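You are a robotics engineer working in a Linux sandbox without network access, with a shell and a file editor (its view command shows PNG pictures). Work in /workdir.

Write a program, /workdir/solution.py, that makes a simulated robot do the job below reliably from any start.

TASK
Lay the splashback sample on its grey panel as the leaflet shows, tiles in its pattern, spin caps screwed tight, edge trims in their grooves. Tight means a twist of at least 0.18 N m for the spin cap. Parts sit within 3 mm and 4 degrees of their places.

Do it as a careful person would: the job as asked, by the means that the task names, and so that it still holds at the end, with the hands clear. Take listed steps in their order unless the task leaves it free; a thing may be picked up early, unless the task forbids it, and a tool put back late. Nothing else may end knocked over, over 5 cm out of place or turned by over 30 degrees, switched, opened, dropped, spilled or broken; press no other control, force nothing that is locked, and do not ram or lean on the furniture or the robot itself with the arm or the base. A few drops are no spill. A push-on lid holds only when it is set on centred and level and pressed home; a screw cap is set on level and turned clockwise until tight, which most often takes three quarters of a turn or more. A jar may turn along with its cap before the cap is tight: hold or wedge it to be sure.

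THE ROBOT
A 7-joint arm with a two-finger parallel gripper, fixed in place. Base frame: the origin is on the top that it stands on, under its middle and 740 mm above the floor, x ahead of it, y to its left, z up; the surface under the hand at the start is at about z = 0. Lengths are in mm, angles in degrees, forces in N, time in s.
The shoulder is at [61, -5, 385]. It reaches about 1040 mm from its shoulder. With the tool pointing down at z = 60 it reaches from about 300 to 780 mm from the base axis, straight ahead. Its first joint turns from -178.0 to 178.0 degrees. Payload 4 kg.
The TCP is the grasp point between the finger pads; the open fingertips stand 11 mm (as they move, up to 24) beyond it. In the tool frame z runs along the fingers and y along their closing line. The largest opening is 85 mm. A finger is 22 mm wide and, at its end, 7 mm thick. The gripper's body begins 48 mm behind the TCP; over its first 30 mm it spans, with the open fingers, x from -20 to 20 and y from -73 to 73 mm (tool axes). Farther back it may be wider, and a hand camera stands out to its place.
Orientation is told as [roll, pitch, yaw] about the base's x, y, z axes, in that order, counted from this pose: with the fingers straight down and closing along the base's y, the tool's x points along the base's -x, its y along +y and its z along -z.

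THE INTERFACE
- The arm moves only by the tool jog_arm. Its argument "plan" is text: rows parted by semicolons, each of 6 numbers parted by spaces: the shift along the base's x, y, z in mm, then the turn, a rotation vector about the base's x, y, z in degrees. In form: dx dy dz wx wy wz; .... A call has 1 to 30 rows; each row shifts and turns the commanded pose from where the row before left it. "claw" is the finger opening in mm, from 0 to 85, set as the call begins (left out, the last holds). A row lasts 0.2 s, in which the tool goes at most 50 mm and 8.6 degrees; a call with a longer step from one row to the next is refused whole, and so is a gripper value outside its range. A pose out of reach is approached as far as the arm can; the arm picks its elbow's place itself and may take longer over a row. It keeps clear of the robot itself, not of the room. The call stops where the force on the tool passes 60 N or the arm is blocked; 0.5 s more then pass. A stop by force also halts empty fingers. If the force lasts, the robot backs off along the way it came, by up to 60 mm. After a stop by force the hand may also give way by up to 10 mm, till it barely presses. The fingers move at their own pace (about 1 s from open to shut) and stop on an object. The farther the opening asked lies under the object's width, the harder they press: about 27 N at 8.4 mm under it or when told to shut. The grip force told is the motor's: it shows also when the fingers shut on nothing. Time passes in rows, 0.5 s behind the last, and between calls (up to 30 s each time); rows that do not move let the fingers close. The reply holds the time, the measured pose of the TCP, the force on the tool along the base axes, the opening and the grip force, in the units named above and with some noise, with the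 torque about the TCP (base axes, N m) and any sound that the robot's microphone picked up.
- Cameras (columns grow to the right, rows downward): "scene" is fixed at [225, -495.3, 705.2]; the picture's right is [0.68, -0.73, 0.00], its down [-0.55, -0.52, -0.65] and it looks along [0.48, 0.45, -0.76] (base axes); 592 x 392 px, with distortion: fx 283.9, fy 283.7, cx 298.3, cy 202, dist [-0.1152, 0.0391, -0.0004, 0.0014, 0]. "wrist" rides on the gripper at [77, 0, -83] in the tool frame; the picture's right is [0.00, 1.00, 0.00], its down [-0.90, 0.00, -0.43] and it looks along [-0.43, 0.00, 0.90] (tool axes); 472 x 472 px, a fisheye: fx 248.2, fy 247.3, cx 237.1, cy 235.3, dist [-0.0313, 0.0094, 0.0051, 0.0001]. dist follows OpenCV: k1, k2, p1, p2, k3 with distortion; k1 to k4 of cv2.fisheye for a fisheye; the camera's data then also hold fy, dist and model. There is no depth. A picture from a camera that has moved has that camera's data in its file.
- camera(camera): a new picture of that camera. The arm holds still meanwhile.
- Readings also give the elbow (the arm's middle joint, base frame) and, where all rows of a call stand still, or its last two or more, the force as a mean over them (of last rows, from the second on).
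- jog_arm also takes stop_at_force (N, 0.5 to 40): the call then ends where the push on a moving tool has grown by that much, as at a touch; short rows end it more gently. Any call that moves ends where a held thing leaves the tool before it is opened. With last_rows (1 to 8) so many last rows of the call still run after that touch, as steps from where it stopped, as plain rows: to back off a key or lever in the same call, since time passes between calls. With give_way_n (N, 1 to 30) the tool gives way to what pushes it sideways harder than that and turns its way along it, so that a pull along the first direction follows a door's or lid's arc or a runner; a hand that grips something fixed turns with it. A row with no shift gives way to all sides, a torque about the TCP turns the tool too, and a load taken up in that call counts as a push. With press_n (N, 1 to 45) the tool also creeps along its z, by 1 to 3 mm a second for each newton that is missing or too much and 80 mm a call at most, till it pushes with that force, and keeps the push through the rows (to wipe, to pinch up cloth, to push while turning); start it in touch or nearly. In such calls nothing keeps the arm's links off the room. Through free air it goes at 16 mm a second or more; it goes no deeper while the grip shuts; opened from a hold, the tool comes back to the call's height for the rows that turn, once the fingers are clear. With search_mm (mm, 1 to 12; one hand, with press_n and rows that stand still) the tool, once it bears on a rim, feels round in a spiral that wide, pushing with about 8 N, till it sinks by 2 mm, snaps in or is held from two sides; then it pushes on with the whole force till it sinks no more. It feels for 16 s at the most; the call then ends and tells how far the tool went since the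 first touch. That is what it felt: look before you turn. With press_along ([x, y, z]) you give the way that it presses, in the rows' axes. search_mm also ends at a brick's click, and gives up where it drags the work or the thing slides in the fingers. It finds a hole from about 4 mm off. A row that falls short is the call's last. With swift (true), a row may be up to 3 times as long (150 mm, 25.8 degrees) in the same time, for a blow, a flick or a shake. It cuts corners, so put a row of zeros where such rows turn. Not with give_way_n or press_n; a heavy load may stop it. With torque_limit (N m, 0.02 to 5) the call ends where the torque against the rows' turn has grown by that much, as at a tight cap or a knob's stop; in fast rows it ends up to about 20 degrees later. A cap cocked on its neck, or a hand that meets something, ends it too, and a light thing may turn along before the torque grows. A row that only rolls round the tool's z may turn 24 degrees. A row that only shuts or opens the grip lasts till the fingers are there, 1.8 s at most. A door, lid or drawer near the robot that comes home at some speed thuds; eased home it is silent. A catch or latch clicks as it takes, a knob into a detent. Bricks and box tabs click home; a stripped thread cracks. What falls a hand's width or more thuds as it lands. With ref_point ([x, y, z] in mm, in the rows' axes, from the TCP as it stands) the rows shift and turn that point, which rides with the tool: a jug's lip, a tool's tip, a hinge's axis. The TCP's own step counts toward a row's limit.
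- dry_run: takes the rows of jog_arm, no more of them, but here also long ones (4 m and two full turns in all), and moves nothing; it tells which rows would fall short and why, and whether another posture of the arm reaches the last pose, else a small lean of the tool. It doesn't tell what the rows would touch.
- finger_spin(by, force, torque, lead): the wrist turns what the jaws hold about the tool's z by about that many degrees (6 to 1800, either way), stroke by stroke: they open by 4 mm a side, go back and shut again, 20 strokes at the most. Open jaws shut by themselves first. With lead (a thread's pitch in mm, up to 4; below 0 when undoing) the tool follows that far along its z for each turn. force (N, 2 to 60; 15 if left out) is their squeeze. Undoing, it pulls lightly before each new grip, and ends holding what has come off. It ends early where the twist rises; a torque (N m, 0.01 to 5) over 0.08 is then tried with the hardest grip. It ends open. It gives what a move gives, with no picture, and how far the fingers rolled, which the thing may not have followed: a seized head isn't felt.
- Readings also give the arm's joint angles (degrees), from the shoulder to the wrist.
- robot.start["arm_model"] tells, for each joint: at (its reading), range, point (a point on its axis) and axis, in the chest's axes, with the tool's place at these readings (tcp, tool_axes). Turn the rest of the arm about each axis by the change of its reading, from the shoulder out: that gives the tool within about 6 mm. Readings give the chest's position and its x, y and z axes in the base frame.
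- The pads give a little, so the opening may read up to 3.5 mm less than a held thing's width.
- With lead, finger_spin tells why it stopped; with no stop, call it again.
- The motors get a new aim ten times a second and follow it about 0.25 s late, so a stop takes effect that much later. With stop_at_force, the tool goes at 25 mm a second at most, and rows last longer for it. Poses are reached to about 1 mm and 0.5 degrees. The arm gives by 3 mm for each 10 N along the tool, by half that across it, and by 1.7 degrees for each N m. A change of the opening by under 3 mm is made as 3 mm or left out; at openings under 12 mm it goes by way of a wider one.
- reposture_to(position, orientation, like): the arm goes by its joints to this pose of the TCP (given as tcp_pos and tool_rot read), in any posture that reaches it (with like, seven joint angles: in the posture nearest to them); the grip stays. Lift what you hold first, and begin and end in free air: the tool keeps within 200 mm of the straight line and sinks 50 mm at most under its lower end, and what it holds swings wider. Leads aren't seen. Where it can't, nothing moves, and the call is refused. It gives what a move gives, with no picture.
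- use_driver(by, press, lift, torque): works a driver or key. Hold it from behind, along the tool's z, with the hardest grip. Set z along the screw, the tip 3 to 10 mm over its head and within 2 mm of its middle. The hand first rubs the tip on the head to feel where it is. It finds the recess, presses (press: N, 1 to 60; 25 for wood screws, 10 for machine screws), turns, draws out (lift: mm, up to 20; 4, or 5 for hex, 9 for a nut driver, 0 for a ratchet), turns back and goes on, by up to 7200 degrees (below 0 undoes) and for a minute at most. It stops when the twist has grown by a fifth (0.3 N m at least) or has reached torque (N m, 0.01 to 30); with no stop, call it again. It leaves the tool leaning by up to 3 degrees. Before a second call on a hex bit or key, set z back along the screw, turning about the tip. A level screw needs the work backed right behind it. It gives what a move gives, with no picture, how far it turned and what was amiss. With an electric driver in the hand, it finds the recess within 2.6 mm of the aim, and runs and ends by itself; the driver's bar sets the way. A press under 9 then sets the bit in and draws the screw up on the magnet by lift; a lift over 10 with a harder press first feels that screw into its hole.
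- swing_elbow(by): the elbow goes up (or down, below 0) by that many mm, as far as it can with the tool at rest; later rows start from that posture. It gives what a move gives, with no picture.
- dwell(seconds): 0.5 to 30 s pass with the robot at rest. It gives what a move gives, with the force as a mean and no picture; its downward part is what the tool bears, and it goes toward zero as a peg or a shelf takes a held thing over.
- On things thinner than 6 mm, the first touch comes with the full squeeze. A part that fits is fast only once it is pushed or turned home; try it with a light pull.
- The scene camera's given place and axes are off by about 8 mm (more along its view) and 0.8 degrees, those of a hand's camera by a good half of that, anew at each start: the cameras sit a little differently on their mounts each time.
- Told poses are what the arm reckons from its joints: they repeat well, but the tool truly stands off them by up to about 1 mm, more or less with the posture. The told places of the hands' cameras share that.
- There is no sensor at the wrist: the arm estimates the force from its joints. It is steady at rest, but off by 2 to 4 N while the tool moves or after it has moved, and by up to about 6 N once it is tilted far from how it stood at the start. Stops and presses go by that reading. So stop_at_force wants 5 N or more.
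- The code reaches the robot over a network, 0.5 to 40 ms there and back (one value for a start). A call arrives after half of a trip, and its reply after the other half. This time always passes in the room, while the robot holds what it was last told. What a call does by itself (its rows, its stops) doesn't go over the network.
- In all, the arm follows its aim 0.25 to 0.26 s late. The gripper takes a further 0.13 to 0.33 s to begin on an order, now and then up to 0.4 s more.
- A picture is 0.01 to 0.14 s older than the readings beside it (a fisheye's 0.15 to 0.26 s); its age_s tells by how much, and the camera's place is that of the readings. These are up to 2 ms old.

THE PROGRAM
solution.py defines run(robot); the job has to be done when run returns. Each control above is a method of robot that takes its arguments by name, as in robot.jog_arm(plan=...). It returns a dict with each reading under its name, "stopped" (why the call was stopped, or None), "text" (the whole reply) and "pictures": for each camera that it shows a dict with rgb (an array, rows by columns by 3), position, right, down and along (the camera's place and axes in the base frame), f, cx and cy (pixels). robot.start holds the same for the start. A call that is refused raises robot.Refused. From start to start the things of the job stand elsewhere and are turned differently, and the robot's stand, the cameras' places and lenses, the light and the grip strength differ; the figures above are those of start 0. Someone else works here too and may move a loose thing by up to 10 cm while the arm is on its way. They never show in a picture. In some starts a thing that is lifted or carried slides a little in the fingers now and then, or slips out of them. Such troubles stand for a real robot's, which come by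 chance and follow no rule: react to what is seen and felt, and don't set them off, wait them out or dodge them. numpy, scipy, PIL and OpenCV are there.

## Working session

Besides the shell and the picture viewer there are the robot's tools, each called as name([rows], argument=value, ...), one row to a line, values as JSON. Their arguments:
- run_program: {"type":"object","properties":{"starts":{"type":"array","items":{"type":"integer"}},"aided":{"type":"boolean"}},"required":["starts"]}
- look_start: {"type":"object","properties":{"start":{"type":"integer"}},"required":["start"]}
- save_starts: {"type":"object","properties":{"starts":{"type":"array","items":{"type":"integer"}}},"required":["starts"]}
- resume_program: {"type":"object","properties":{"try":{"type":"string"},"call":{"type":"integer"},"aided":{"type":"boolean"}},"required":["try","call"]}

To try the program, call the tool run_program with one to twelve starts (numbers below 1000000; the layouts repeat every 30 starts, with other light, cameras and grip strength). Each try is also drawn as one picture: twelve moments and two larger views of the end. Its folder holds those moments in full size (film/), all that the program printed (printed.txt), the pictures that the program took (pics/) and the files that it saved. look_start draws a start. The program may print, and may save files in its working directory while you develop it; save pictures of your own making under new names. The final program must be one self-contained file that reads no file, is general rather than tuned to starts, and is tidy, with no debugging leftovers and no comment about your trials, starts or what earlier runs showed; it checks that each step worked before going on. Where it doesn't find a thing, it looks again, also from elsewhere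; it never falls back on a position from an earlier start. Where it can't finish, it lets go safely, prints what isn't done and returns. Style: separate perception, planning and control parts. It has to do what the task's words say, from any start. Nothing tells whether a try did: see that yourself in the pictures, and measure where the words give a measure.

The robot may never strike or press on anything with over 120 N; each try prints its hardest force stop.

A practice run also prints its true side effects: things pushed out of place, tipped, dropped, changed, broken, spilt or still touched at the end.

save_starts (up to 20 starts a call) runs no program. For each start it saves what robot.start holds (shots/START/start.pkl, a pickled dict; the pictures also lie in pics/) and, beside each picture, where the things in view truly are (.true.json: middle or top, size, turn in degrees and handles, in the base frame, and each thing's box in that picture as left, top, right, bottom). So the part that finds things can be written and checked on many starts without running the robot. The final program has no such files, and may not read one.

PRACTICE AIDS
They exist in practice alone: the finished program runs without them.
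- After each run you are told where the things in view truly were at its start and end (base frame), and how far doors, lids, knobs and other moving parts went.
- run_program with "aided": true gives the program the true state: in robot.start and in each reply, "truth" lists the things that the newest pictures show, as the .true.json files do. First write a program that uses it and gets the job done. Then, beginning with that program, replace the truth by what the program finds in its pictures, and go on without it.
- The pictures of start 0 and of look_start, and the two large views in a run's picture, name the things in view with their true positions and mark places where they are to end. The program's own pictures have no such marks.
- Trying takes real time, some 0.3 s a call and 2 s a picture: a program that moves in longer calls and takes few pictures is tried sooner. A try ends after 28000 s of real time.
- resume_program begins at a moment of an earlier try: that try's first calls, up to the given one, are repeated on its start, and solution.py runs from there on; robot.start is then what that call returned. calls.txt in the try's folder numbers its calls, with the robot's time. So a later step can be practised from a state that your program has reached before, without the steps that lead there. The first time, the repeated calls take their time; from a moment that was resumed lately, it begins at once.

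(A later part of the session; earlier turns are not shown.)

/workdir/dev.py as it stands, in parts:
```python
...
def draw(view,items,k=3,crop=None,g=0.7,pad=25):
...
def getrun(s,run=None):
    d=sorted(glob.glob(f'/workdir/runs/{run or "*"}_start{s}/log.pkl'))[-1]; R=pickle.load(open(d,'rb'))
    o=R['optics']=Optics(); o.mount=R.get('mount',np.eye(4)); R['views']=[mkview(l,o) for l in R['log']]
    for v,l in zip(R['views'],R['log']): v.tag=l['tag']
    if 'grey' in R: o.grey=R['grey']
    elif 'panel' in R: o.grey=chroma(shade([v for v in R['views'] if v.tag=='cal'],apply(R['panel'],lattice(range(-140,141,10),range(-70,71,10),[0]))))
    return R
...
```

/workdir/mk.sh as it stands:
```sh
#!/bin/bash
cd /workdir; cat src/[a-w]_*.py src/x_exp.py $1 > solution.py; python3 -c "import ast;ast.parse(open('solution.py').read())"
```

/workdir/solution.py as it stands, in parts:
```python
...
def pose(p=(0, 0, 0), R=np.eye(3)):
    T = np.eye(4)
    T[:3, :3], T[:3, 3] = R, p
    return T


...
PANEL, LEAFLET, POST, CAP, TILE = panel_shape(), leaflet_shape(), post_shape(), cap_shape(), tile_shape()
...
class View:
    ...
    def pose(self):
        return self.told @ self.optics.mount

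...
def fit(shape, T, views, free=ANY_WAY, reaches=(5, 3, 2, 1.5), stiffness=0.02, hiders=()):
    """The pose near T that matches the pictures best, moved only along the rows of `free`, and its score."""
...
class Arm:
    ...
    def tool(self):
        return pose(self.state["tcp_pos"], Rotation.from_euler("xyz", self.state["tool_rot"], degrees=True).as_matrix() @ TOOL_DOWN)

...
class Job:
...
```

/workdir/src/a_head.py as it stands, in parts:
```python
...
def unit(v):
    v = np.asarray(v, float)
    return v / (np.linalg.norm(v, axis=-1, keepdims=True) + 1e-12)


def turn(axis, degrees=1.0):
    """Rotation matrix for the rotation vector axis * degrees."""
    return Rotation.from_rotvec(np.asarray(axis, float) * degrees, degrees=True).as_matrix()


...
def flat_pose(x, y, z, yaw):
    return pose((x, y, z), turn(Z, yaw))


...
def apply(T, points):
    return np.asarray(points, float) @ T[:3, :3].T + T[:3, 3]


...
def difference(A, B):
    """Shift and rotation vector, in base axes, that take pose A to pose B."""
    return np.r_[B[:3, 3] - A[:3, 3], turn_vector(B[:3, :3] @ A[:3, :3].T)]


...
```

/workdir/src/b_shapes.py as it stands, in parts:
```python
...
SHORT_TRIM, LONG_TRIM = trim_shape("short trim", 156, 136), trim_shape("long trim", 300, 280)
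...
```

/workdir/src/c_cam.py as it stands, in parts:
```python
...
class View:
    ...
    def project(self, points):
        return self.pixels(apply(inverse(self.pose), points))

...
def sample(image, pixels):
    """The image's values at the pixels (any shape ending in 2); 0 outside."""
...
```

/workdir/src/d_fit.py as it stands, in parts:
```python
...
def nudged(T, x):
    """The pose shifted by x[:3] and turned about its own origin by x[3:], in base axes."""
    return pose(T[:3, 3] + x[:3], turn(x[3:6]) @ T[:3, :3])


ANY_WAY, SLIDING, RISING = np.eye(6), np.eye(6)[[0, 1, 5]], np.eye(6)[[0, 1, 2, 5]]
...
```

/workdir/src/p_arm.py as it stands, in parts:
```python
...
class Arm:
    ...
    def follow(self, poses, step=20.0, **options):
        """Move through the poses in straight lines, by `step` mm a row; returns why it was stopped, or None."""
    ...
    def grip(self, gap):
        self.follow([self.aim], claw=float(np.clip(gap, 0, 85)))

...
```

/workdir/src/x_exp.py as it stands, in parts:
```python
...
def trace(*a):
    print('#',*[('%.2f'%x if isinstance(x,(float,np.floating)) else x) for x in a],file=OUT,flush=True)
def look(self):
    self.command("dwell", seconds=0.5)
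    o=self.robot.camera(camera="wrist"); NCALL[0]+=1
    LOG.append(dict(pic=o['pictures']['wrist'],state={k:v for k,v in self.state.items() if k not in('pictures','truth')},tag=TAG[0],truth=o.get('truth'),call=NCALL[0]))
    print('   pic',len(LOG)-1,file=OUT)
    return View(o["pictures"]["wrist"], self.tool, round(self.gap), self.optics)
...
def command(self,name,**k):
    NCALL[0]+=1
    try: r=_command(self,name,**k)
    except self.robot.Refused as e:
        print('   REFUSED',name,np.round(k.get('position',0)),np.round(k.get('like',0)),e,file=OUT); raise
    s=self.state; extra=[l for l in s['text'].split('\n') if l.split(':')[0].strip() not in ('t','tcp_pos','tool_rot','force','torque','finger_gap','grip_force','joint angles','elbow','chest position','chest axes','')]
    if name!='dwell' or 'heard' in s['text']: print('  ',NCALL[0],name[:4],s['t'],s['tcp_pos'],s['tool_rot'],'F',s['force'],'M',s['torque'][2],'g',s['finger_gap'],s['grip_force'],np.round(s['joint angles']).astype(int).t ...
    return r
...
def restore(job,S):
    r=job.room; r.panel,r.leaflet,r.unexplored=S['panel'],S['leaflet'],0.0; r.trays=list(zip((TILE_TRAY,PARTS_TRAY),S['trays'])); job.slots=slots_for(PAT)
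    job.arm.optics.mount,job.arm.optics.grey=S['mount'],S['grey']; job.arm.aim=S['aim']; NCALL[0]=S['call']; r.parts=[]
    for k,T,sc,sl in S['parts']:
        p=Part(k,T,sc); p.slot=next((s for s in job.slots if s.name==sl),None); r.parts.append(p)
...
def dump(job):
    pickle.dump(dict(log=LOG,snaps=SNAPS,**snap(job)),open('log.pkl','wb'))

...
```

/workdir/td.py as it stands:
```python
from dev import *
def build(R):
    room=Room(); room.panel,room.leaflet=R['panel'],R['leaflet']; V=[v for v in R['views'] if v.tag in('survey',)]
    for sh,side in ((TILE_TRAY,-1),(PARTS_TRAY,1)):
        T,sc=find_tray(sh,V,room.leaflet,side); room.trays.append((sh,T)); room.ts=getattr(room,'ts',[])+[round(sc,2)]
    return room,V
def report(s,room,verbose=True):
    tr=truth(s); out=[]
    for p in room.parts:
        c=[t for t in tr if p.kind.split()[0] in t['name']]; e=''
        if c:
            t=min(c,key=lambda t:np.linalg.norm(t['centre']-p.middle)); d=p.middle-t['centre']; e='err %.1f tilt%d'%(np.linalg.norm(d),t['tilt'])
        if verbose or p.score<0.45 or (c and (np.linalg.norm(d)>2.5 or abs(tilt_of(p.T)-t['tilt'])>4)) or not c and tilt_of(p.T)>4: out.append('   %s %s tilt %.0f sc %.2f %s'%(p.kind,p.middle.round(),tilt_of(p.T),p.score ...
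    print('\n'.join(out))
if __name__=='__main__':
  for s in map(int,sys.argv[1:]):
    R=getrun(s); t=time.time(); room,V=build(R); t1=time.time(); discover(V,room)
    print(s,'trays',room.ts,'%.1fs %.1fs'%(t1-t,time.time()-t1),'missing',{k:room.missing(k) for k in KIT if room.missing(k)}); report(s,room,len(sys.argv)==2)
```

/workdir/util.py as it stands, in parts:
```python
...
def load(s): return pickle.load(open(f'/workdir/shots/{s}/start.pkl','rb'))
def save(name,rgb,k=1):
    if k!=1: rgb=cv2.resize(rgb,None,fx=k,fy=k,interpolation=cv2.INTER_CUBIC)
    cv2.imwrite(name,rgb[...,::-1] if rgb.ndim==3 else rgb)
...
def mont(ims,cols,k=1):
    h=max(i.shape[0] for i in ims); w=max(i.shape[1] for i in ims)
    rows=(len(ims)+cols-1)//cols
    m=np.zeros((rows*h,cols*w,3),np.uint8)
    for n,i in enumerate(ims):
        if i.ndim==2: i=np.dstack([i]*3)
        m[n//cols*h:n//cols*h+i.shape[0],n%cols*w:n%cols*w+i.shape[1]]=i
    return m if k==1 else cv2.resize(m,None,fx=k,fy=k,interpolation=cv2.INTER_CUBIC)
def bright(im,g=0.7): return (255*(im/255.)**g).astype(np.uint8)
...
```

View /workdir/v/a.png

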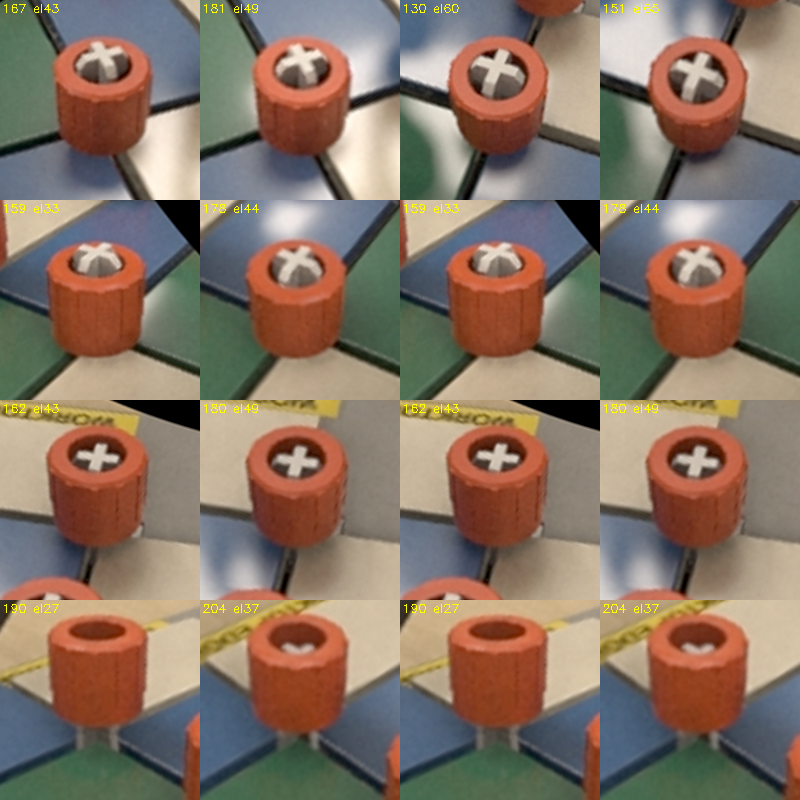

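```bash
cd /workdir && sed -n '484,489p' runs/010_start23/calls.txt | cut -c1-150; cat > mkr.py <<'E'
# mkr.py run start snapname expfile : builds solution.py with an embedded snapshot
import sys,pickle,base64,zlib,glob,subprocess
run,s,name,exp=sys.argv[1:5]
R=pickle.load(open(f'/workdir/runs/{run}_start{s}/log.pkl','rb')); S=R['snaps'][name] if name!='end' else {k:v for k,v in R.items() if k not in('log','snaps')}
st=pickle.load(open(f'/workdir/shots/{int(s)%30}/start.pkl','rb'))
S['start']=R.get('start') or {k:st[k] for k in('arm_model','chest position')}
print('call',S['call'])
open('/workdir/_r.py','w').write('SNAP=pickle.loads(zlib.decompress(base64.b64decode(%r)))\n'%base64.b64encode(zlib.compress(pickle.dumps(S)))+open(exp).read())
subprocess.run(['/workdir/mk.sh','_r.py'])
E
cat >> src/x_exp.py <<'E'
def resumed(robot,call=None):
    st=dict(robot.start); st.update(SNAP['start'])
    class P:
        start=st; Refused=robot.Refused
        def __getattr__(s,n): return getattr(robot,n)
    if 'tcp_pos' not in st: st.update({k:v for k,v in robot.dwell(seconds=0.5).items() if k!='pictures'})
    job=Job(P()); restore(job,SNAP)
    if call: job.arm.aim=job.arm.tool; NCALL[0]=call
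    return job
E
cat > e4.py <<'E'
def run(robot):
    job=resumed(robot,485); arm=job.arm; P=job.room.panel
    def height():
        v=arm.look(); r=max((fit(CAP,P@pose((-52,27,z)),[v],np.eye(6)[:3],stiffness=np.array([3,3,.02])) for z in range(8,32,3)),key=lambda r:r[1]); trace('cap z',r[0][2,3]-24,r[1],'tool',arm.tool[2,3])
    try:
        height()
        for k in range(8):
            arm.command('finger_spin',by=360,force=20,torque=0.3,lead=3.0); height()
            if arm.state['stopped']: break
    except Exception: traceback.print_exc(file=OUT)
    dump(job)
E
python3 mkr.py 010 23 'far left cap' e4.py
```

```text
484 795.0 s jog_arm
485 797.9 s jog_arm
486 799.0 s dwell
487 799.0 s camera
488 849.5 s finger_spin
489 910.0 s finger_spin
call 457
```

resume_program(try="runs/010_start23", call=485)

```text
start 23: the program ran to its end; ended at 1043 s after 26 calls; force stops 0; side effects: none; picture: runs/011_start23/film.png
truly, at the start (base frame, mm): cement backer panel middle [360.0, -41.0, 12.0], turned -138.0 degrees; green splashback tile middle [588.0, 359.0, 14.0], turned 151.0 degrees; cream splashback tile middle [536.0, 271.0, 14.0], turned -35.0 degrees; blue splashback tile middle [499.0, 183.0, 14.0], turned -43.0 degrees; cream splashback tile middle [638.0, 168.0, 14.0], turned -43.0 degrees; blue splashback tile middle [582.0, 107.0, 14.0], turned -43.0 degrees; green splashback tile middle [694.0, 229.0, 14.0], turned -43.0 degrees; blue splashback tile middle [665.0, 31.0, 14.0], turned -43.0 degrees; green splashback tile middle [785.0, 165.0, 14.0], turned 81.0 degrees; cream splashback tile middle [751.0, 47.0, 14.0], turned -34.0 degrees; spacer post middle [50.0, -171.0, 31.0], turned -11.0 degrees; spacer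 post middle [135.0, -265.0, 31.0], turned -138.0 degrees; spacer post middle [100.0, -228.0, 31.0], turned -116.0 degrees; spacer post middle [286.0, -400.0, 31.0], turned 39.0 degrees; short edge trim middle [60.0, -319.0, 23.0], turned -48.0 degrees; short edge trim middle [162.0, -362.0, 23.0], turned -48.0 degrees
truly, at the end (base frame, mm): cement backer panel middle [359.0, -41.0, 12.0], turned -138.0 degrees; green splashback tile middle [396.0, -82.0, 29.0], turned 43.0 degrees; cream splashback tile middle [436.0, 29.0, 29.0], turned -137.0 degrees; blue splashback tile middle [359.0, -40.0, 29.0], turned -138.0 degrees; cream splashback tile middle [319.0, -151.0, 29.0], turned -138.0 degrees; blue splashback tile middle [472.0, -12.0, 29.0], turned -138.0 degrees; green splashback tile middle [283.0, -111.0, 29.0], turned -138.0 degrees; blue splashback tile middle [247.0, -70.0, 29.0], turned -138.0 degrees; green splashback tile middle [785.0, 165.0, 14.0], turned 81.0 degrees; cream splashback tile middle [324.0, -1.0, 29.0], turned 42.0 degrees; spacer post middle [303.0, -56.0, 40.0], turned 42.0 degrees; spacer post middle [339.0, -96.0, 40.0], turned -48.0 degrees; spacer post middle [380.0, 14.0, 40.0], turned -47.0 degrees; spacer post middle [416.0, -26.0, 40.0], turned 131.0 degrees; short edge trim middle [60.0, -319.0, 23.0], turned -48.0 degrees; short edge trim middle [162.0, -362.0, 23.0], turned -48.0 degrees
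```

```bash
cd /workdir; cut -c1-330 runs/011_start23/trace.txt | grep -v pic
```

```text
# cap z 25.75 0.46 tool 78.20
   488 fing 821.6 [415.7, -25.5, 76.1] [-0.5, -0.3, -3.1] F [-1.2, -1.5, 0.2] M 0.03 g 40.8 0.1  {'by': 360, 'force': 20, 'torque': 0.3, 'lead': 3.0}   fingers rolled: 360.0 strokes: 3
# cap z 21.47 0.55 tool 76.10
   491 fing 855.4 [415.9, -25.6, 73.4] [-0.6, -0.7, -2.8] F [-0.7, -1.6, -0.2] M 0.12 g 40.8 0.1  {'by': 360, 'force': 20, 'torque': 0.3, 'lead': 3.0}   fingers rolled: 360.0 strokes: 3
# cap z 18.15 0.50 tool 73.40
   494 fing 889.4 [416.2, -25.0, 70.5] [-1.5, -0.4, -2.9] F [-0.9, -1.6, 0.3] M -0.04 g 40.8 0.0  {'by': 360, 'force': 20, 'torque': 0.3, 'lead': 3.0}   fingers rolled: 360.0 strokes: 3
# cap z 15.47 0.53 tool 70.60
   497 fing 923.9 [416.2, -25.5, 68.0] [-1.2, -0.4, -3.0] F [-0.3, -0.1, -0.2] M 0.04 g 40.8 0.0  {'by': 360, 'force': 20, 'torque': 0.3, 'lead': 3.0}   fingers rolled: 360.0 strokes: 3
# cap z 12.67 0.55 tool 68.00
   500 fing 937.9 [416.4, -25.7, 68.0] [-0.6, -0.1, -13.3] F [-0.5, -2.4, 0.6] M 0.04 g 40.8 0.1  {'by': 360, 'force': 20, 'torque': 0.3, 'lead': 3.0} the twist at the wrist rose to the torque asked for  fingers rolled: 1.0 strokes: 2 stopped: the twist at the wrist rose to the torque asked for
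# cap z 12.61 0.56 tool 68.00
   503 fing 951.3 [416.7, -26.0, 68.0] [-0.2, -0.1, -14.1] F [0.4, -1.7, 0.5] M 0.05 g 40.8 0.0  {'by': 360, 'force': 20, 'torque': 0.3, 'lead': 3.0} the twist at the wrist rose to the torque asked for  fingers rolled: 1.0 strokes: 2 stopped: the twist at the wrist rose to the torque asked for
# cap z 12.76 0.56 tool 67.90
   506 fing 995.8 [415.9, -26.2, 68.2] [0.2, 0.2, 98.3] F [0.4, -1.1, 0.1] M 0.04 g 40.0 0.0  {'by': 360, 'force': 20, 'torque': 0.3, 'lead': 3.0} the twist at the wrist rose to the torque asked for  fingers rolled: 110.0 strokes: 6 stopped: the twist at the wrist rose to the torque asked for
# cap z 11.73 0.50 tool 68.20
   509 fing 1042.0 [415.8, -26.3, 68.3] [-0.1, 0.8, 100.4] F [-1.7, -1.2, 0.4] M -0.04 g 40.8 0.1  {'by': 360, 'force': 20, 'torque': 0.3, 'lead': 3.0}   fingers rolled: 360.0 strokes: 6
# cap z 11.77 0.49 tool 68.30
```

```bash
cd /workdir
cat > e4.py <<'E'
def run(robot):
    job=resumed(robot,497); arm=job.arm; P=job.room.panel
    try:
        arm.look()
        for rep in range(2):
            arm.grip(0); arm.look()
            for k in range(22):
                arm.follow([nudged(arm.aim,np.array([0,0,0,0,0,-4.0]))])
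                if k%3==2: arm.look()
            arm.grip(40); arm.follow([nudged(arm.aim,np.array([0,0,0,0,0,88.0]))])
    except Exception: traceback.print_exc(file=OUT)
    dump(job)
E
python3 mkr.py 010 23 'far left cap' e4.py; sed -n '496,498p' runs/011_start23/calls.txt
```

```text
call 457
496 890.5 s camera
497 923.9 s finger_spin
498 924.9 s dwell
```

resume_program(try="runs/011_start23", call=497)

```text
start 23: the program ran to its end; ended at 987 s after 84 calls; force stops 0; side effects: none; picture: runs/012_start23/film.png
truly, at the start (base frame, mm): cement backer panel middle [360.0, -41.0, 12.0], turned -138.0 degrees; green splashback tile middle [588.0, 359.0, 14.0], turned 151.0 degrees; cream splashback tile middle [536.0, 271.0, 14.0], turned -35.0 degrees; blue splashback tile middle [499.0, 183.0, 14.0], turned -43.0 degrees; cream splashback tile middle [638.0, 168.0, 14.0], turned -43.0 degrees; blue splashback tile middle [582.0, 107.0, 14.0], turned -43.0 degrees; green splashback tile middle [694.0, 229.0, 14.0], turned -43.0 degrees; blue splashback tile middle [665.0, 31.0, 14.0], turned -43.0 degrees; green splashback tile middle [785.0, 165.0, 14.0], turned 81.0 degrees; cream splashback tile middle [751.0, 47.0, 14.0], turned -34.0 degrees; spacer post middle [50.0, -171.0, 31.0], turned -11.0 degrees; spacer post middle [135.0, -265.0, 31.0], turned -138.0 degrees; spacer post middle [100.0, -228.0, 31.0], turned -116.0 degrees; spacer post middle [286.0, -400.0, 31.0], turned 39.0 degrees; short edge trim middle [60.0, -319.0, 23.0], turned -48.0 degrees; short edge trim middle [162.0, -362.0, 23.0], turned -48.0 degrees
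truly, at the end (base frame, mm): cement backer panel middle [359.0, -41.0, 12.0], turned -138.0 degrees; green splashback tile middle [396.0, -81.0, 29.0], turned 43.0 degrees; cream splashback tile middle [436.0, 29.0, 29.0], turned -137.0 degrees; blue splashback tile middle [359.0, -40.0, 29.0], turned -138.0 degrees; cream splashback tile middle [319.0, -150.0, 29.0], turned -138.0 degrees; blue splashback tile middle [472.0, -12.0, 29.0], turned -138.0 degrees; green splashback tile middle [283.0, -111.0, 29.0], turned -138.0 degrees; blue splashback tile middle [247.0, -70.0, 29.0], turned -138.0 degrees; green splashback tile middle [785.0, 165.0, 14.0], turned 81.0 degrees; cream splashback tile middle [324.0, -1.0, 29.0], turned 42.0 degrees; spacer post middle [303.0, -56.0, 40.0], turned 42.0 degrees; spacer post middle [339.0, -96.0, 40.0], turned -48.0 degrees; spacer post middle [380.0, 14.0, 40.0], turned -47.0 degrees; spacer post middle [416.0, -26.0, 40.0], turned 131.0 degrees; short edge trim middle [60.0, -319.0, 23.0], turned -48.0 degrees; short edge trim middle [162.0, -362.0, 23.0], turned -48.0 degrees
```

```bash
cd /workdir && grep jog_ runs/012_start23/trace.txt | sed -E 's/.*\] \[[^ ]+ [^ ]+ ([^]]+)\] F (\[.*\]) M ([^ ]+) g ([^ ]+ [^ ]+).*/\1:\3/' | paste -sd' '; grep -c heard runs/012_start23/trace.txt; grep jog_ runs/012_start23/trace.txt | sed -n '2p;20p' ; cat > t1.py <<'E'
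from td import *
R=getrun(23); V=R['views']; ims=[]
P=R['panel']
for v in V[:10]:
    ims.append(cv2.resize(bright(v.rgb[235:345,182:292].astype(np.uint8),0.7),None,fx=2.3,fy=2.3,interpolation=cv2.INTER_CUBIC))
save('v/a.png',mont(ims,5))
E
python3 t1.py
```

```text
-3.0:0.05 -6.7:0.21 -10.7:0.23 -14.4:0.42 -18.3:0.19 -22.4:0.36 -26.5:0.31 -30.6:0.19 -34.5:0.24 -38.7:0.14 -42.7:0.13 -46.5:0.33 -50.3:0.42 -54.3:0.33 -58.4:0.41 -62.8:0.13 -66.7:0.14 -70.9:0.06 -74.7:0.2 -75.0:0.17 -75.2:0.04 -75.3:0.13 -75.6:0.3 -75.6:-0.03 12.3:-0.01 12.2:0.26 9.3:0.48 5.2:0.31 1.0:0.42 -3.1:0.17 -7.6:0.18 -11.4:0.04 -15.2:0.23 -18.9:0.52 -22.9:0.29 -27.3:0.24 -31.0:0.27 -35.3:0.28 -39.6:0.13 -43.5:0.01 -47.2:0.37 -50.8:0.5 -55.1:0.39 -59.2:0.37 -63.3:0.15 -67.3:0.23 -71.6:-0.02 -75.0:0.23 -75.7:-0.01 12.2:-0.04
0
   503 jog_ 928.1 [416.3, -25.4, 67.8] [-1.1, -0.4, -6.7] F [-0.9, -1.7, -0.1] M 0.21 g 26.8 33.2    
   533 jog_ 948.4 [415.7, -25.2, 68.2] [-1.0, 0.1, -75.0] F [-1.6, -1.0, -0.7] M 0.17 g 26.8 32.8    out of reach, approached as far as the arm can: row 1 (row 1: joint 7 at its end (1 is at the shoulder); short by 1.0 mm and 4.0 degrees) 
```

View /workdir/v/a.png

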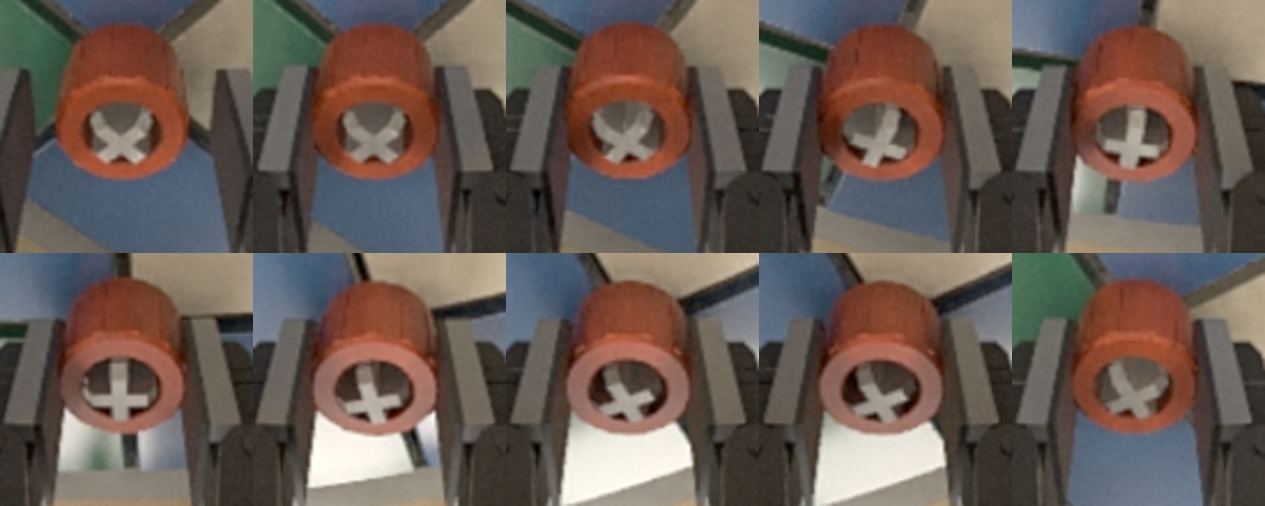

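```bash
cd /workdir && cat > t1.py <<'E'
from td import *
R=getrun(23); V=R['views']; ims=[]
P=R['panel']
for v in V:
    T,sc=fit(CAP,P@pose((-52,27,12.5)),[v],np.eye(6)[:3],stiffness=np.array([.1,.1,1]))
    a,z=np.meshgrid(np.radians(np.arange(60,270,0.25)),np.arange(2,22,0.5))
    pts=T[:3,3]+np.stack([14*np.cos(a),14*np.sin(a),z],-1); im=sample(v.rgb,v.project(pts))[...,0]
    im=im/cv2.GaussianBlur(im,(0,0),20); facing_=np.sum(unit(v.pose[:3,3]-pts)[...,:2]*np.stack([np.cos(a),np.sin(a)],-1),-1)>0.25
    ims.append(np.uint8(np.clip(128+(im-1)*700,0,255))*facing_)
save('v/a.png',mont(ims,1))
E
python3 t1.py
```

```text
(no output)
```

View /workdir/v/a.png

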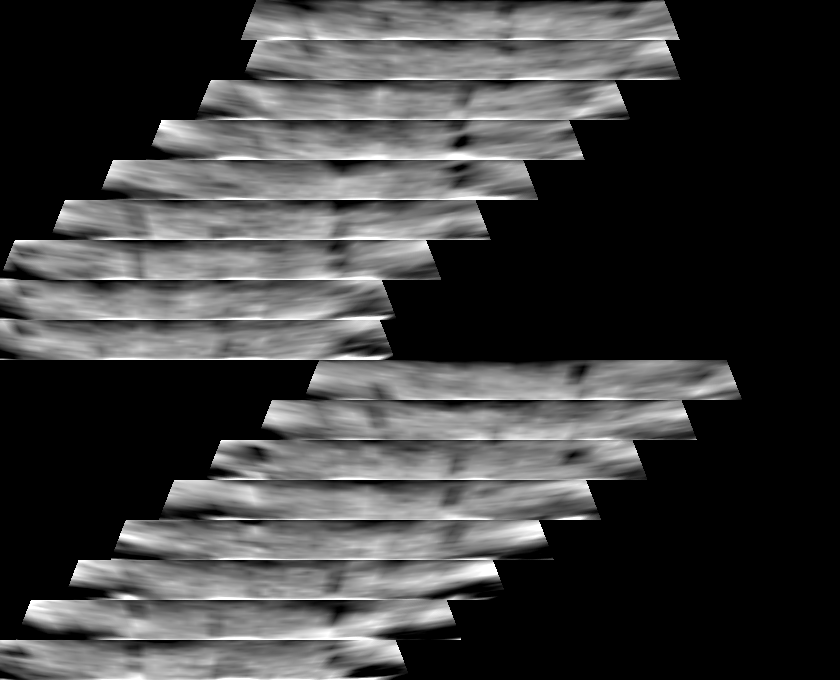

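```bash
cd /workdir
for s in 23 6; do sed -n '/===== near left cap/,/===== long trim/p' runs/010_start$s/trace.txt | grep -E 'fing|lowered|^# (sight|lag)|stop_at_force.: 6' | grep -v '^# .*|' | cut -c1-190; done; sed -n '/===== long trim/,$p' runs/010_start23/trace.txt | grep -E 'search|lowered|^# (sight|in hand|pick|truth|TROUB)' | sed -E "s/\{'press.*\} stopped in row 2://; s/the commanded pose is now the measured one//; s/stopped in.*//; s/'size.*'yaw'/yaw/" | cut -c1-290
```

```text
# sight 0.58 [ 0.03 -0.06 -0.03 -0.04  0.06  0.01] panel 0.72 [-0.21 -0.05 -0.02  0.    0.    0.03]
# sight 0.57 [-0.12  0.09 -0.07 -0.01  0.07  0.  ] panel 0.72 [-0.29 -0.12  0.15  0.    0.    0.04]
# lag [ 0.2  -0.44  0.24  0.01  0.11  0.06]
# lag [-0.3  -0.14 -0.26  0.    0.01 -0.14]
# lag [ 0.9   0.56  0.14 -0.01 -0.19  0.06]
# lag [-0.6   0.16  0.14 -0.01 -0.19 -0.24]
   554 jog_ 1143.7 [381.6, 14.1, 83.1] [0.0, -10.6, 177.8] F [-1.0, -1.4, 1.1] M -0.07 g 26.8 32.7  {'stop_at_force': 6.0} stopped in row 12: the force on the tool changed by as much as was 
# lowered True [ -0.5    0.26 -14.96  -0.    -0.09  -0.24]
   557 fing 1195.4 [383.5, 13.4, 82.8] [1.1, 10.3, -2.4] F [-1.0, -0.8, -0.4] M -0.23 g 40.8 0.1  {'by': 720, 'force': 20, 'torque': 0.3, 'lead': 2.0}   fingers rolled: 720.0 strokes: 5
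   558 fing 1223.2 [386.7, 13.6, 88.1] [9.8, -3.5, 102.4] F [-1.1, -0.8, -1.6] M -0.03 g 0.0 26.2  {'by': 720, 'force': 20, 'torque': 0.3, 'lead': 2.0} the grip shut on nothing  fingers roll
# sight 0.60 [-0.08  0.22  0.07  0.    0.15 -0.  ] panel 0.85 [-0.44  0.31  0.03  0.    0.    0.1 ]
# sight 0.61 [-0.08  0.22  0.05  0.01  0.19 -0.01] panel 0.80 [-0.61  0.08  0.39  0.    0.    0.11]
# lag [-0.04 -0.35 -0.09  0.03 -0.08 -0.12]
# lag [-0.14 -0.05  0.31  0.09 -0.15  0.15]
   587 jog_ 1267.6 [306.8, -59.9, 80.4] [0.1, -22.1, 132.5] F [-1.7, -1.6, 1.6] M -0.14 g 26.8 33.0  {'stop_at_force': 6.0} stopped in row 10: the force on the tool changed by as much as was
# lowered True [ -1.04   0.85 -15.49   0.11  -0.01   0.08]
   590 fing 1302.7 [315.0, -73.3, 90.2] [5.0, -21.7, 121.9] F [-1.9, -2.1, 0.4] M -0.19 g 0.0 26.3  {'by': 720, 'force': 20, 'torque': 0.3, 'lead': 2.0} the grip shut on nothing  fingers rol
# sight 0.57 [ 0.39  0.35  0.01  0.07 -0.02 -0.04] panel 0.71 [-0.44  0.99  0.05  0.    0.    0.05]
# sight 0.56 [ 0.28  0.19  0.05  0.05  0.02 -0.03] panel 0.71 [-0.24  1.36  0.43  0.    0.    0.01]
# lag [-0.24 -0.05  0.02  0.   -0.09  0.07]
# lag [ 0.16  0.25  0.32  0.   -0.09 -0.23]
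# lag [ 0.16 -0.65 -1.08  0.    0.21 -0.13]
# lag [-0.54  0.15  0.52  0.    0.21  0.07]
   584 jog_ 1070.5 [294.6, 216.7, 79.8] [0.2, -22.0, -179.6] F [3.0, -0.5, 0.4] M -0.05 g 26.8 27.0  {'stop_at_force': 6.0} stopped in row 11: the force on the tool changed by as much as was
# lowered True [ -1.54   0.85 -15.28   0.09   0.31   0.13]
   587 fing 1113.7 [303.8, 218.3, 93.2] [12.1, -18.8, 145.7] F [2.4, -0.6, 1.4] M -0.07 g 0.0 20.4  {'by': 720, 'force': 20, 'torque': 0.3, 'lead': 2.0} the grip shut on nothing  fingers rol
# sight 0.50 [-0.14  0.1  -0.18 -0.02 -0.17  0.02] panel 0.82 [-0.43  1.25  0.43  0.    0.    0.04]
# sight 0.49 [-0.31 -0.1  -0.18 -0.01 -0.15  0.01] panel 0.82 [-0.45  1.3   0.71  0.    0.   -0.01]
# lag [-0.04 -0.12  0.47  0.13 -0.35  0.08]
   616 jog_ 1156.5 [298.4, 105.0, 81.7] [0.4, -31.9, 135.3] F [0.9, 1.5, 0.5] M 0.15 g 27.6 26.6  {'stop_at_force': 6.0} stopped in row 12: the force on the tool changed by as much as was as
# lowered True [ -0.84   0.28 -14.03   0.13  -0.35   0.08]
   619 fing 1185.7 [305.4, 95.8, 91.1] [-6.7, -30.9, 148.3] F [1.5, 0.3, -0.3] M 0.01 g 0.0 21.4  {'by': 720, 'force': 20, 'torque': 0.3, 'lead': 2.0} the grip shut on nothing  fingers rolle
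# pick long trim [  63.82 -385.75   20.43] 19.05 0.58 [ 3.27  3.55 -3.21  9.58 -9.21 -0.19]
# truth {'centre': [65.0, -315.0, 23.0], yaw: -47.0, 'tilt': 0, 'foot_top_z': [10.0, 35.0]} [  51.26 -396.8    70.76] 12.00
# in hand 0.57 [-0.    0.09  0.13  0.01 -0.25 -0.1 ] vs seen [ 0.27 -0.33 -1.57 -0.33 -0.24 -0.26]
# sight 0.66 [-0.   -0.05  0.04 -0.01  0.03 -0.21] panel 0.62 [ 0.64 -1.47 -0.43  0.    0.    0.23]
# sight 0.67 [ 0.    0.11 -0.05  0.02  0.1   0.  ] panel 0.52 [ 1.33 -1.49  0.03  0.    0.    0.38]
# truth {'centre': [167.0, -357.0, 23.0], yaw: -48.0, 'tilt': 0, 'foot_top_z': [10.0, 35.0]} [ 418.43 -105.3    45.17] 0.20
# lowered True [-0.36  0.06 -3.74  0.2  -0.42  0.09]
   622 jog_ 1362.0 [417.5, -102.5, 58.4] [0.2, 0.8, -137.5] F [0.3, -3.0, 1.0] M -0.07 g 12.0 32.9   it sank and bears again, or is held from two sides;    the tool went since the first touch: [-2.1, 2.8, -5.2] 
# searched [ 1.74 -2.44  1.46 -0.32  0.59  0.3 ]
# TROUBLE the part is gone
# pick short trim [ 165.91 -357.48   17.16] 5.58 0.77 [-2.43  0.03 -4.28  0.4   5.57  0.4 ]
# truth {'centre': [168.0, -355.0, 70.0], yaw: -47.0, 'tilt': 4, 'foot_top_z': [57.0, 83.0]} [ 166.96 -353.9    64.62] 12.00
# in hand 0.61 [-1.17  0.04  2.67  0.01  0.41  0.2 ] vs seen [-0.68 -0.01  2.31  0.04  0.47  0.23]
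# sight 0.63 [-0.05  0.26  0.02  0.04  0.16 -0.09] panel 0.44 [ 1.58 -0.29 -0.13  0.    0.    2.29]
# sight 0.70 [ 0.32  0.14 -1.74  0.02  1.05 -0.23] panel 0.45 [ 0.68 -0.04  0.08  0.    0.    2.04]
# truth {'centre': [476.0, 72.0, 51.0], yaw: -45.0, 'tilt': 3, 'foot_top_z': [34.0, 68.0]} [475.29  72.72  47.13] 0.97
# lowered True [-0.78  0.04 -2.68 -0.05 -0.29 -0.08]
   672 jog_ 1444.2 [481.5, 75.8, 62.2] [-0.2, -1.2, 132.7] F [-0.7, -2.1, 6.4] M 0.14 g 12.0 32.8  {'press_n': 12, 'search_mm': 3, 'press_along': [0, 0, -1]}    the tool went since the first touch: [5.4, 4.4, -0.4]
# searched [-4.98 -4.66 -1.48  0.03  0.34  1.83]
# pick short trim [  64.33 -313.57   15.69] 3.08 0.76 [-0.93  1.85 -5.79  2.47  1.84  0.04]
# truth {'centre': [65.0, -315.0, 73.0], yaw: -47.0, 'tilt': 0, 'foot_top_z': [60.0, 85.0]} [  63.9  -314.08   66.05] 12.00
# in hand 0.49 [ 0.01  0.38 -0.03  0.08  0.04 -0.09] vs seen [ 0.12  0.2  -0.51  0.15  0.1  -0.08]
# sight 0.59 [-3.5  -0.55 -5.86 -0.05  4.02  0.26] panel 0.53 [ 0.54 -2.    0.1   0.    0.   -1.02]
# sight 0.48 [ 0.26 -0.14 -0.01 -0.03 -0.    0.04] panel 0.32 [-1.4   0.88  0.05  0.    0.   -1.53]
# truth {'centre': [242.0, -153.0, 45.0], yaw: -48.0, 'tilt': 1, 'foot_top_z': [31.0, 59.0]} [ 240.81 -151.8    38.7 ] 4.07
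# lowered True [-0.26  0.39 -1.66 -0.19 -0.34  0.11]
   702 jog_ 1505.7 [238.6, -145.9, 59.7] [0.0, -10.5, 130.6] F [-5.0, -4.9, 10.4] M 0.01 g 12.0 32.2  {'press_n': 12, 'search_mm': 3, 'press_along': [0, 0, -1]}    the tool went since the first touch: [-0.6, 1.9, -1.7]
# searched [ 0.24 -1.41  1.64 -0.39 -0.26  0.34]
```

```bash
cd /workdir && cat > t1.py <<'E'
from td import *
R=getrun(23,'010'); V=R['views']; L=R['log']; ims=[]
idx=[n for n,v in enumerate(V) if v.tag=='right trim']; print(idx)
for n in idx[:5]:
    t=min([t for t in L[n]['truth'] if 'trim' in t['name']],key=lambda t:np.linalg.norm(np.array(t['centre'])-V[n].tool[:3,3])); print(t['centre'],t['yaw'],t['tilt'],V[n].tool[:3,3])
    ims.append(bright(V[n].rgb[0:400,136:336].astype(np.uint8),0.75))
ims.append(bright(V[idx[-1]].rgb[0:400,136:336].astype(np.uint8),0.75))
save('v/a.png',mont(ims,6,1.3))
E
python3 t1.py
```

```text
[133, 134, 135, 136, 137, 138]
[65.0, -315.0, 23.0] -47.0 0 [  12.9 -258.4  128.5]
[65.0, -315.0, 23.0] -47.0 0 [  67.6 -317.   102.6]
[65.0, -315.0, 73.0] -47.0 0 [  67.3 -317.5   96.6]
[242.0, -151.0, 77.0] -48.0 3 [ 243.  -152.   100.7]
[242.0, -153.0, 45.0] -48.0 1 [ 244.5 -155.4   69.2]
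```

View /workdir/v/a.png

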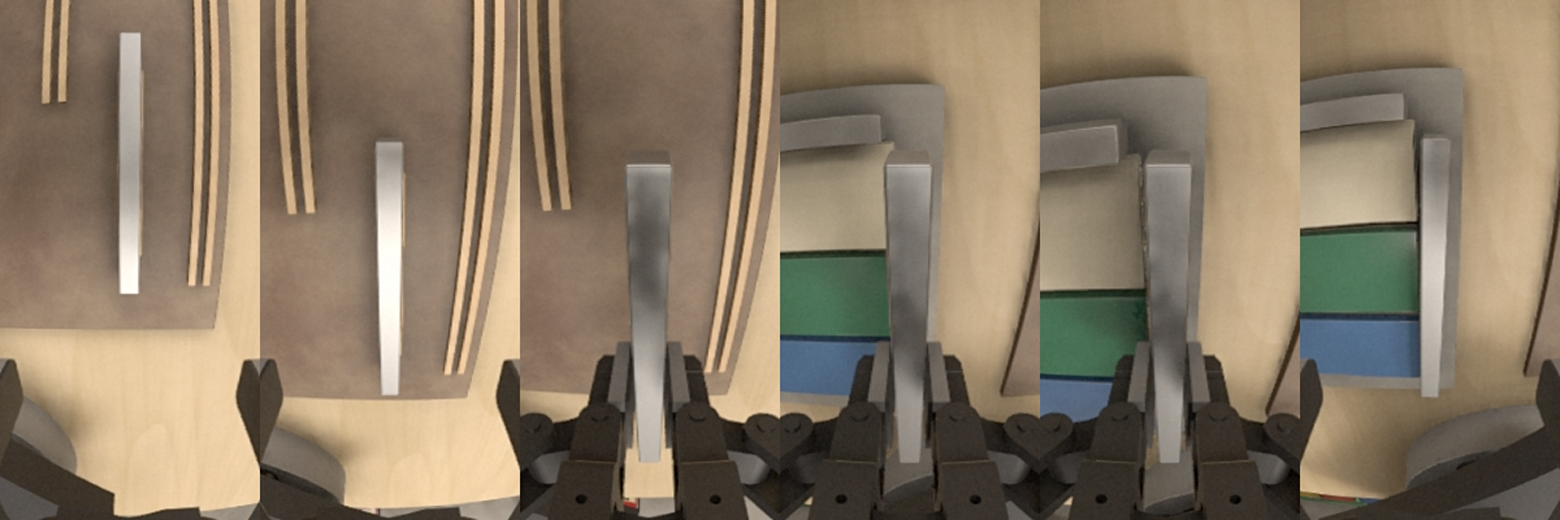

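```bash
cd /workdir && cat > t1.py <<'E'
from td import *
R=getrun(23,'010'); V=R['views']; L=R['log']; ims=[]
for n in (133,134,135):
    t=min([t for t in L[n]['truth'] if 'trim' in t['name']],key=lambda t:np.linalg.norm(np.array(t['centre'])-V[n].tool[:3,3]))
    T=flat_pose(*t['centre'],t['yaw']-0.5)@pose(-Z*12.5)
    T2,sc=fit(SHORT_TRIM,T,[V[n]],SLIDING); T3,sc3=fit(SHORT_TRIM,T,[V[n]]); print(sc,difference(T,T2),sc3,difference(T,T3))
    for e in (1,-1):
        c=V[n].project(apply(T2,(e*72,0,25))).astype(int); k=7
        for im in (draw(V[n],[],k),draw(V[n],[(SHORT_TRIM,T2)],k)):
            ims.append(im[(c[1]-26)*k:(c[1]+26)*k,(c[0]-26)*k:(c[0]+26)*k])
save('v/a.png',mont(ims,4))
E
python3 t1.py
```

```text
0.5676354023713178 [ 0.38 -0.28  0.    0.    0.    0.12] 0.6374628350209657 [ 0.77 -0.82 -0.2   3.17  3.23  0.36]
0.6261061365509275 [ 0.31  0.02  0.    0.    0.   -0.04] 0.7722130443364214 [-1.37  2.16 -6.4   2.8   2.68  0.15]
0.44310679517631857 [-0.5  -0.22  0.    0.    0.    0.73] 0.6067335813019674 [-1.7   0.72 -2.79  0.65  1.18  0.58]
```

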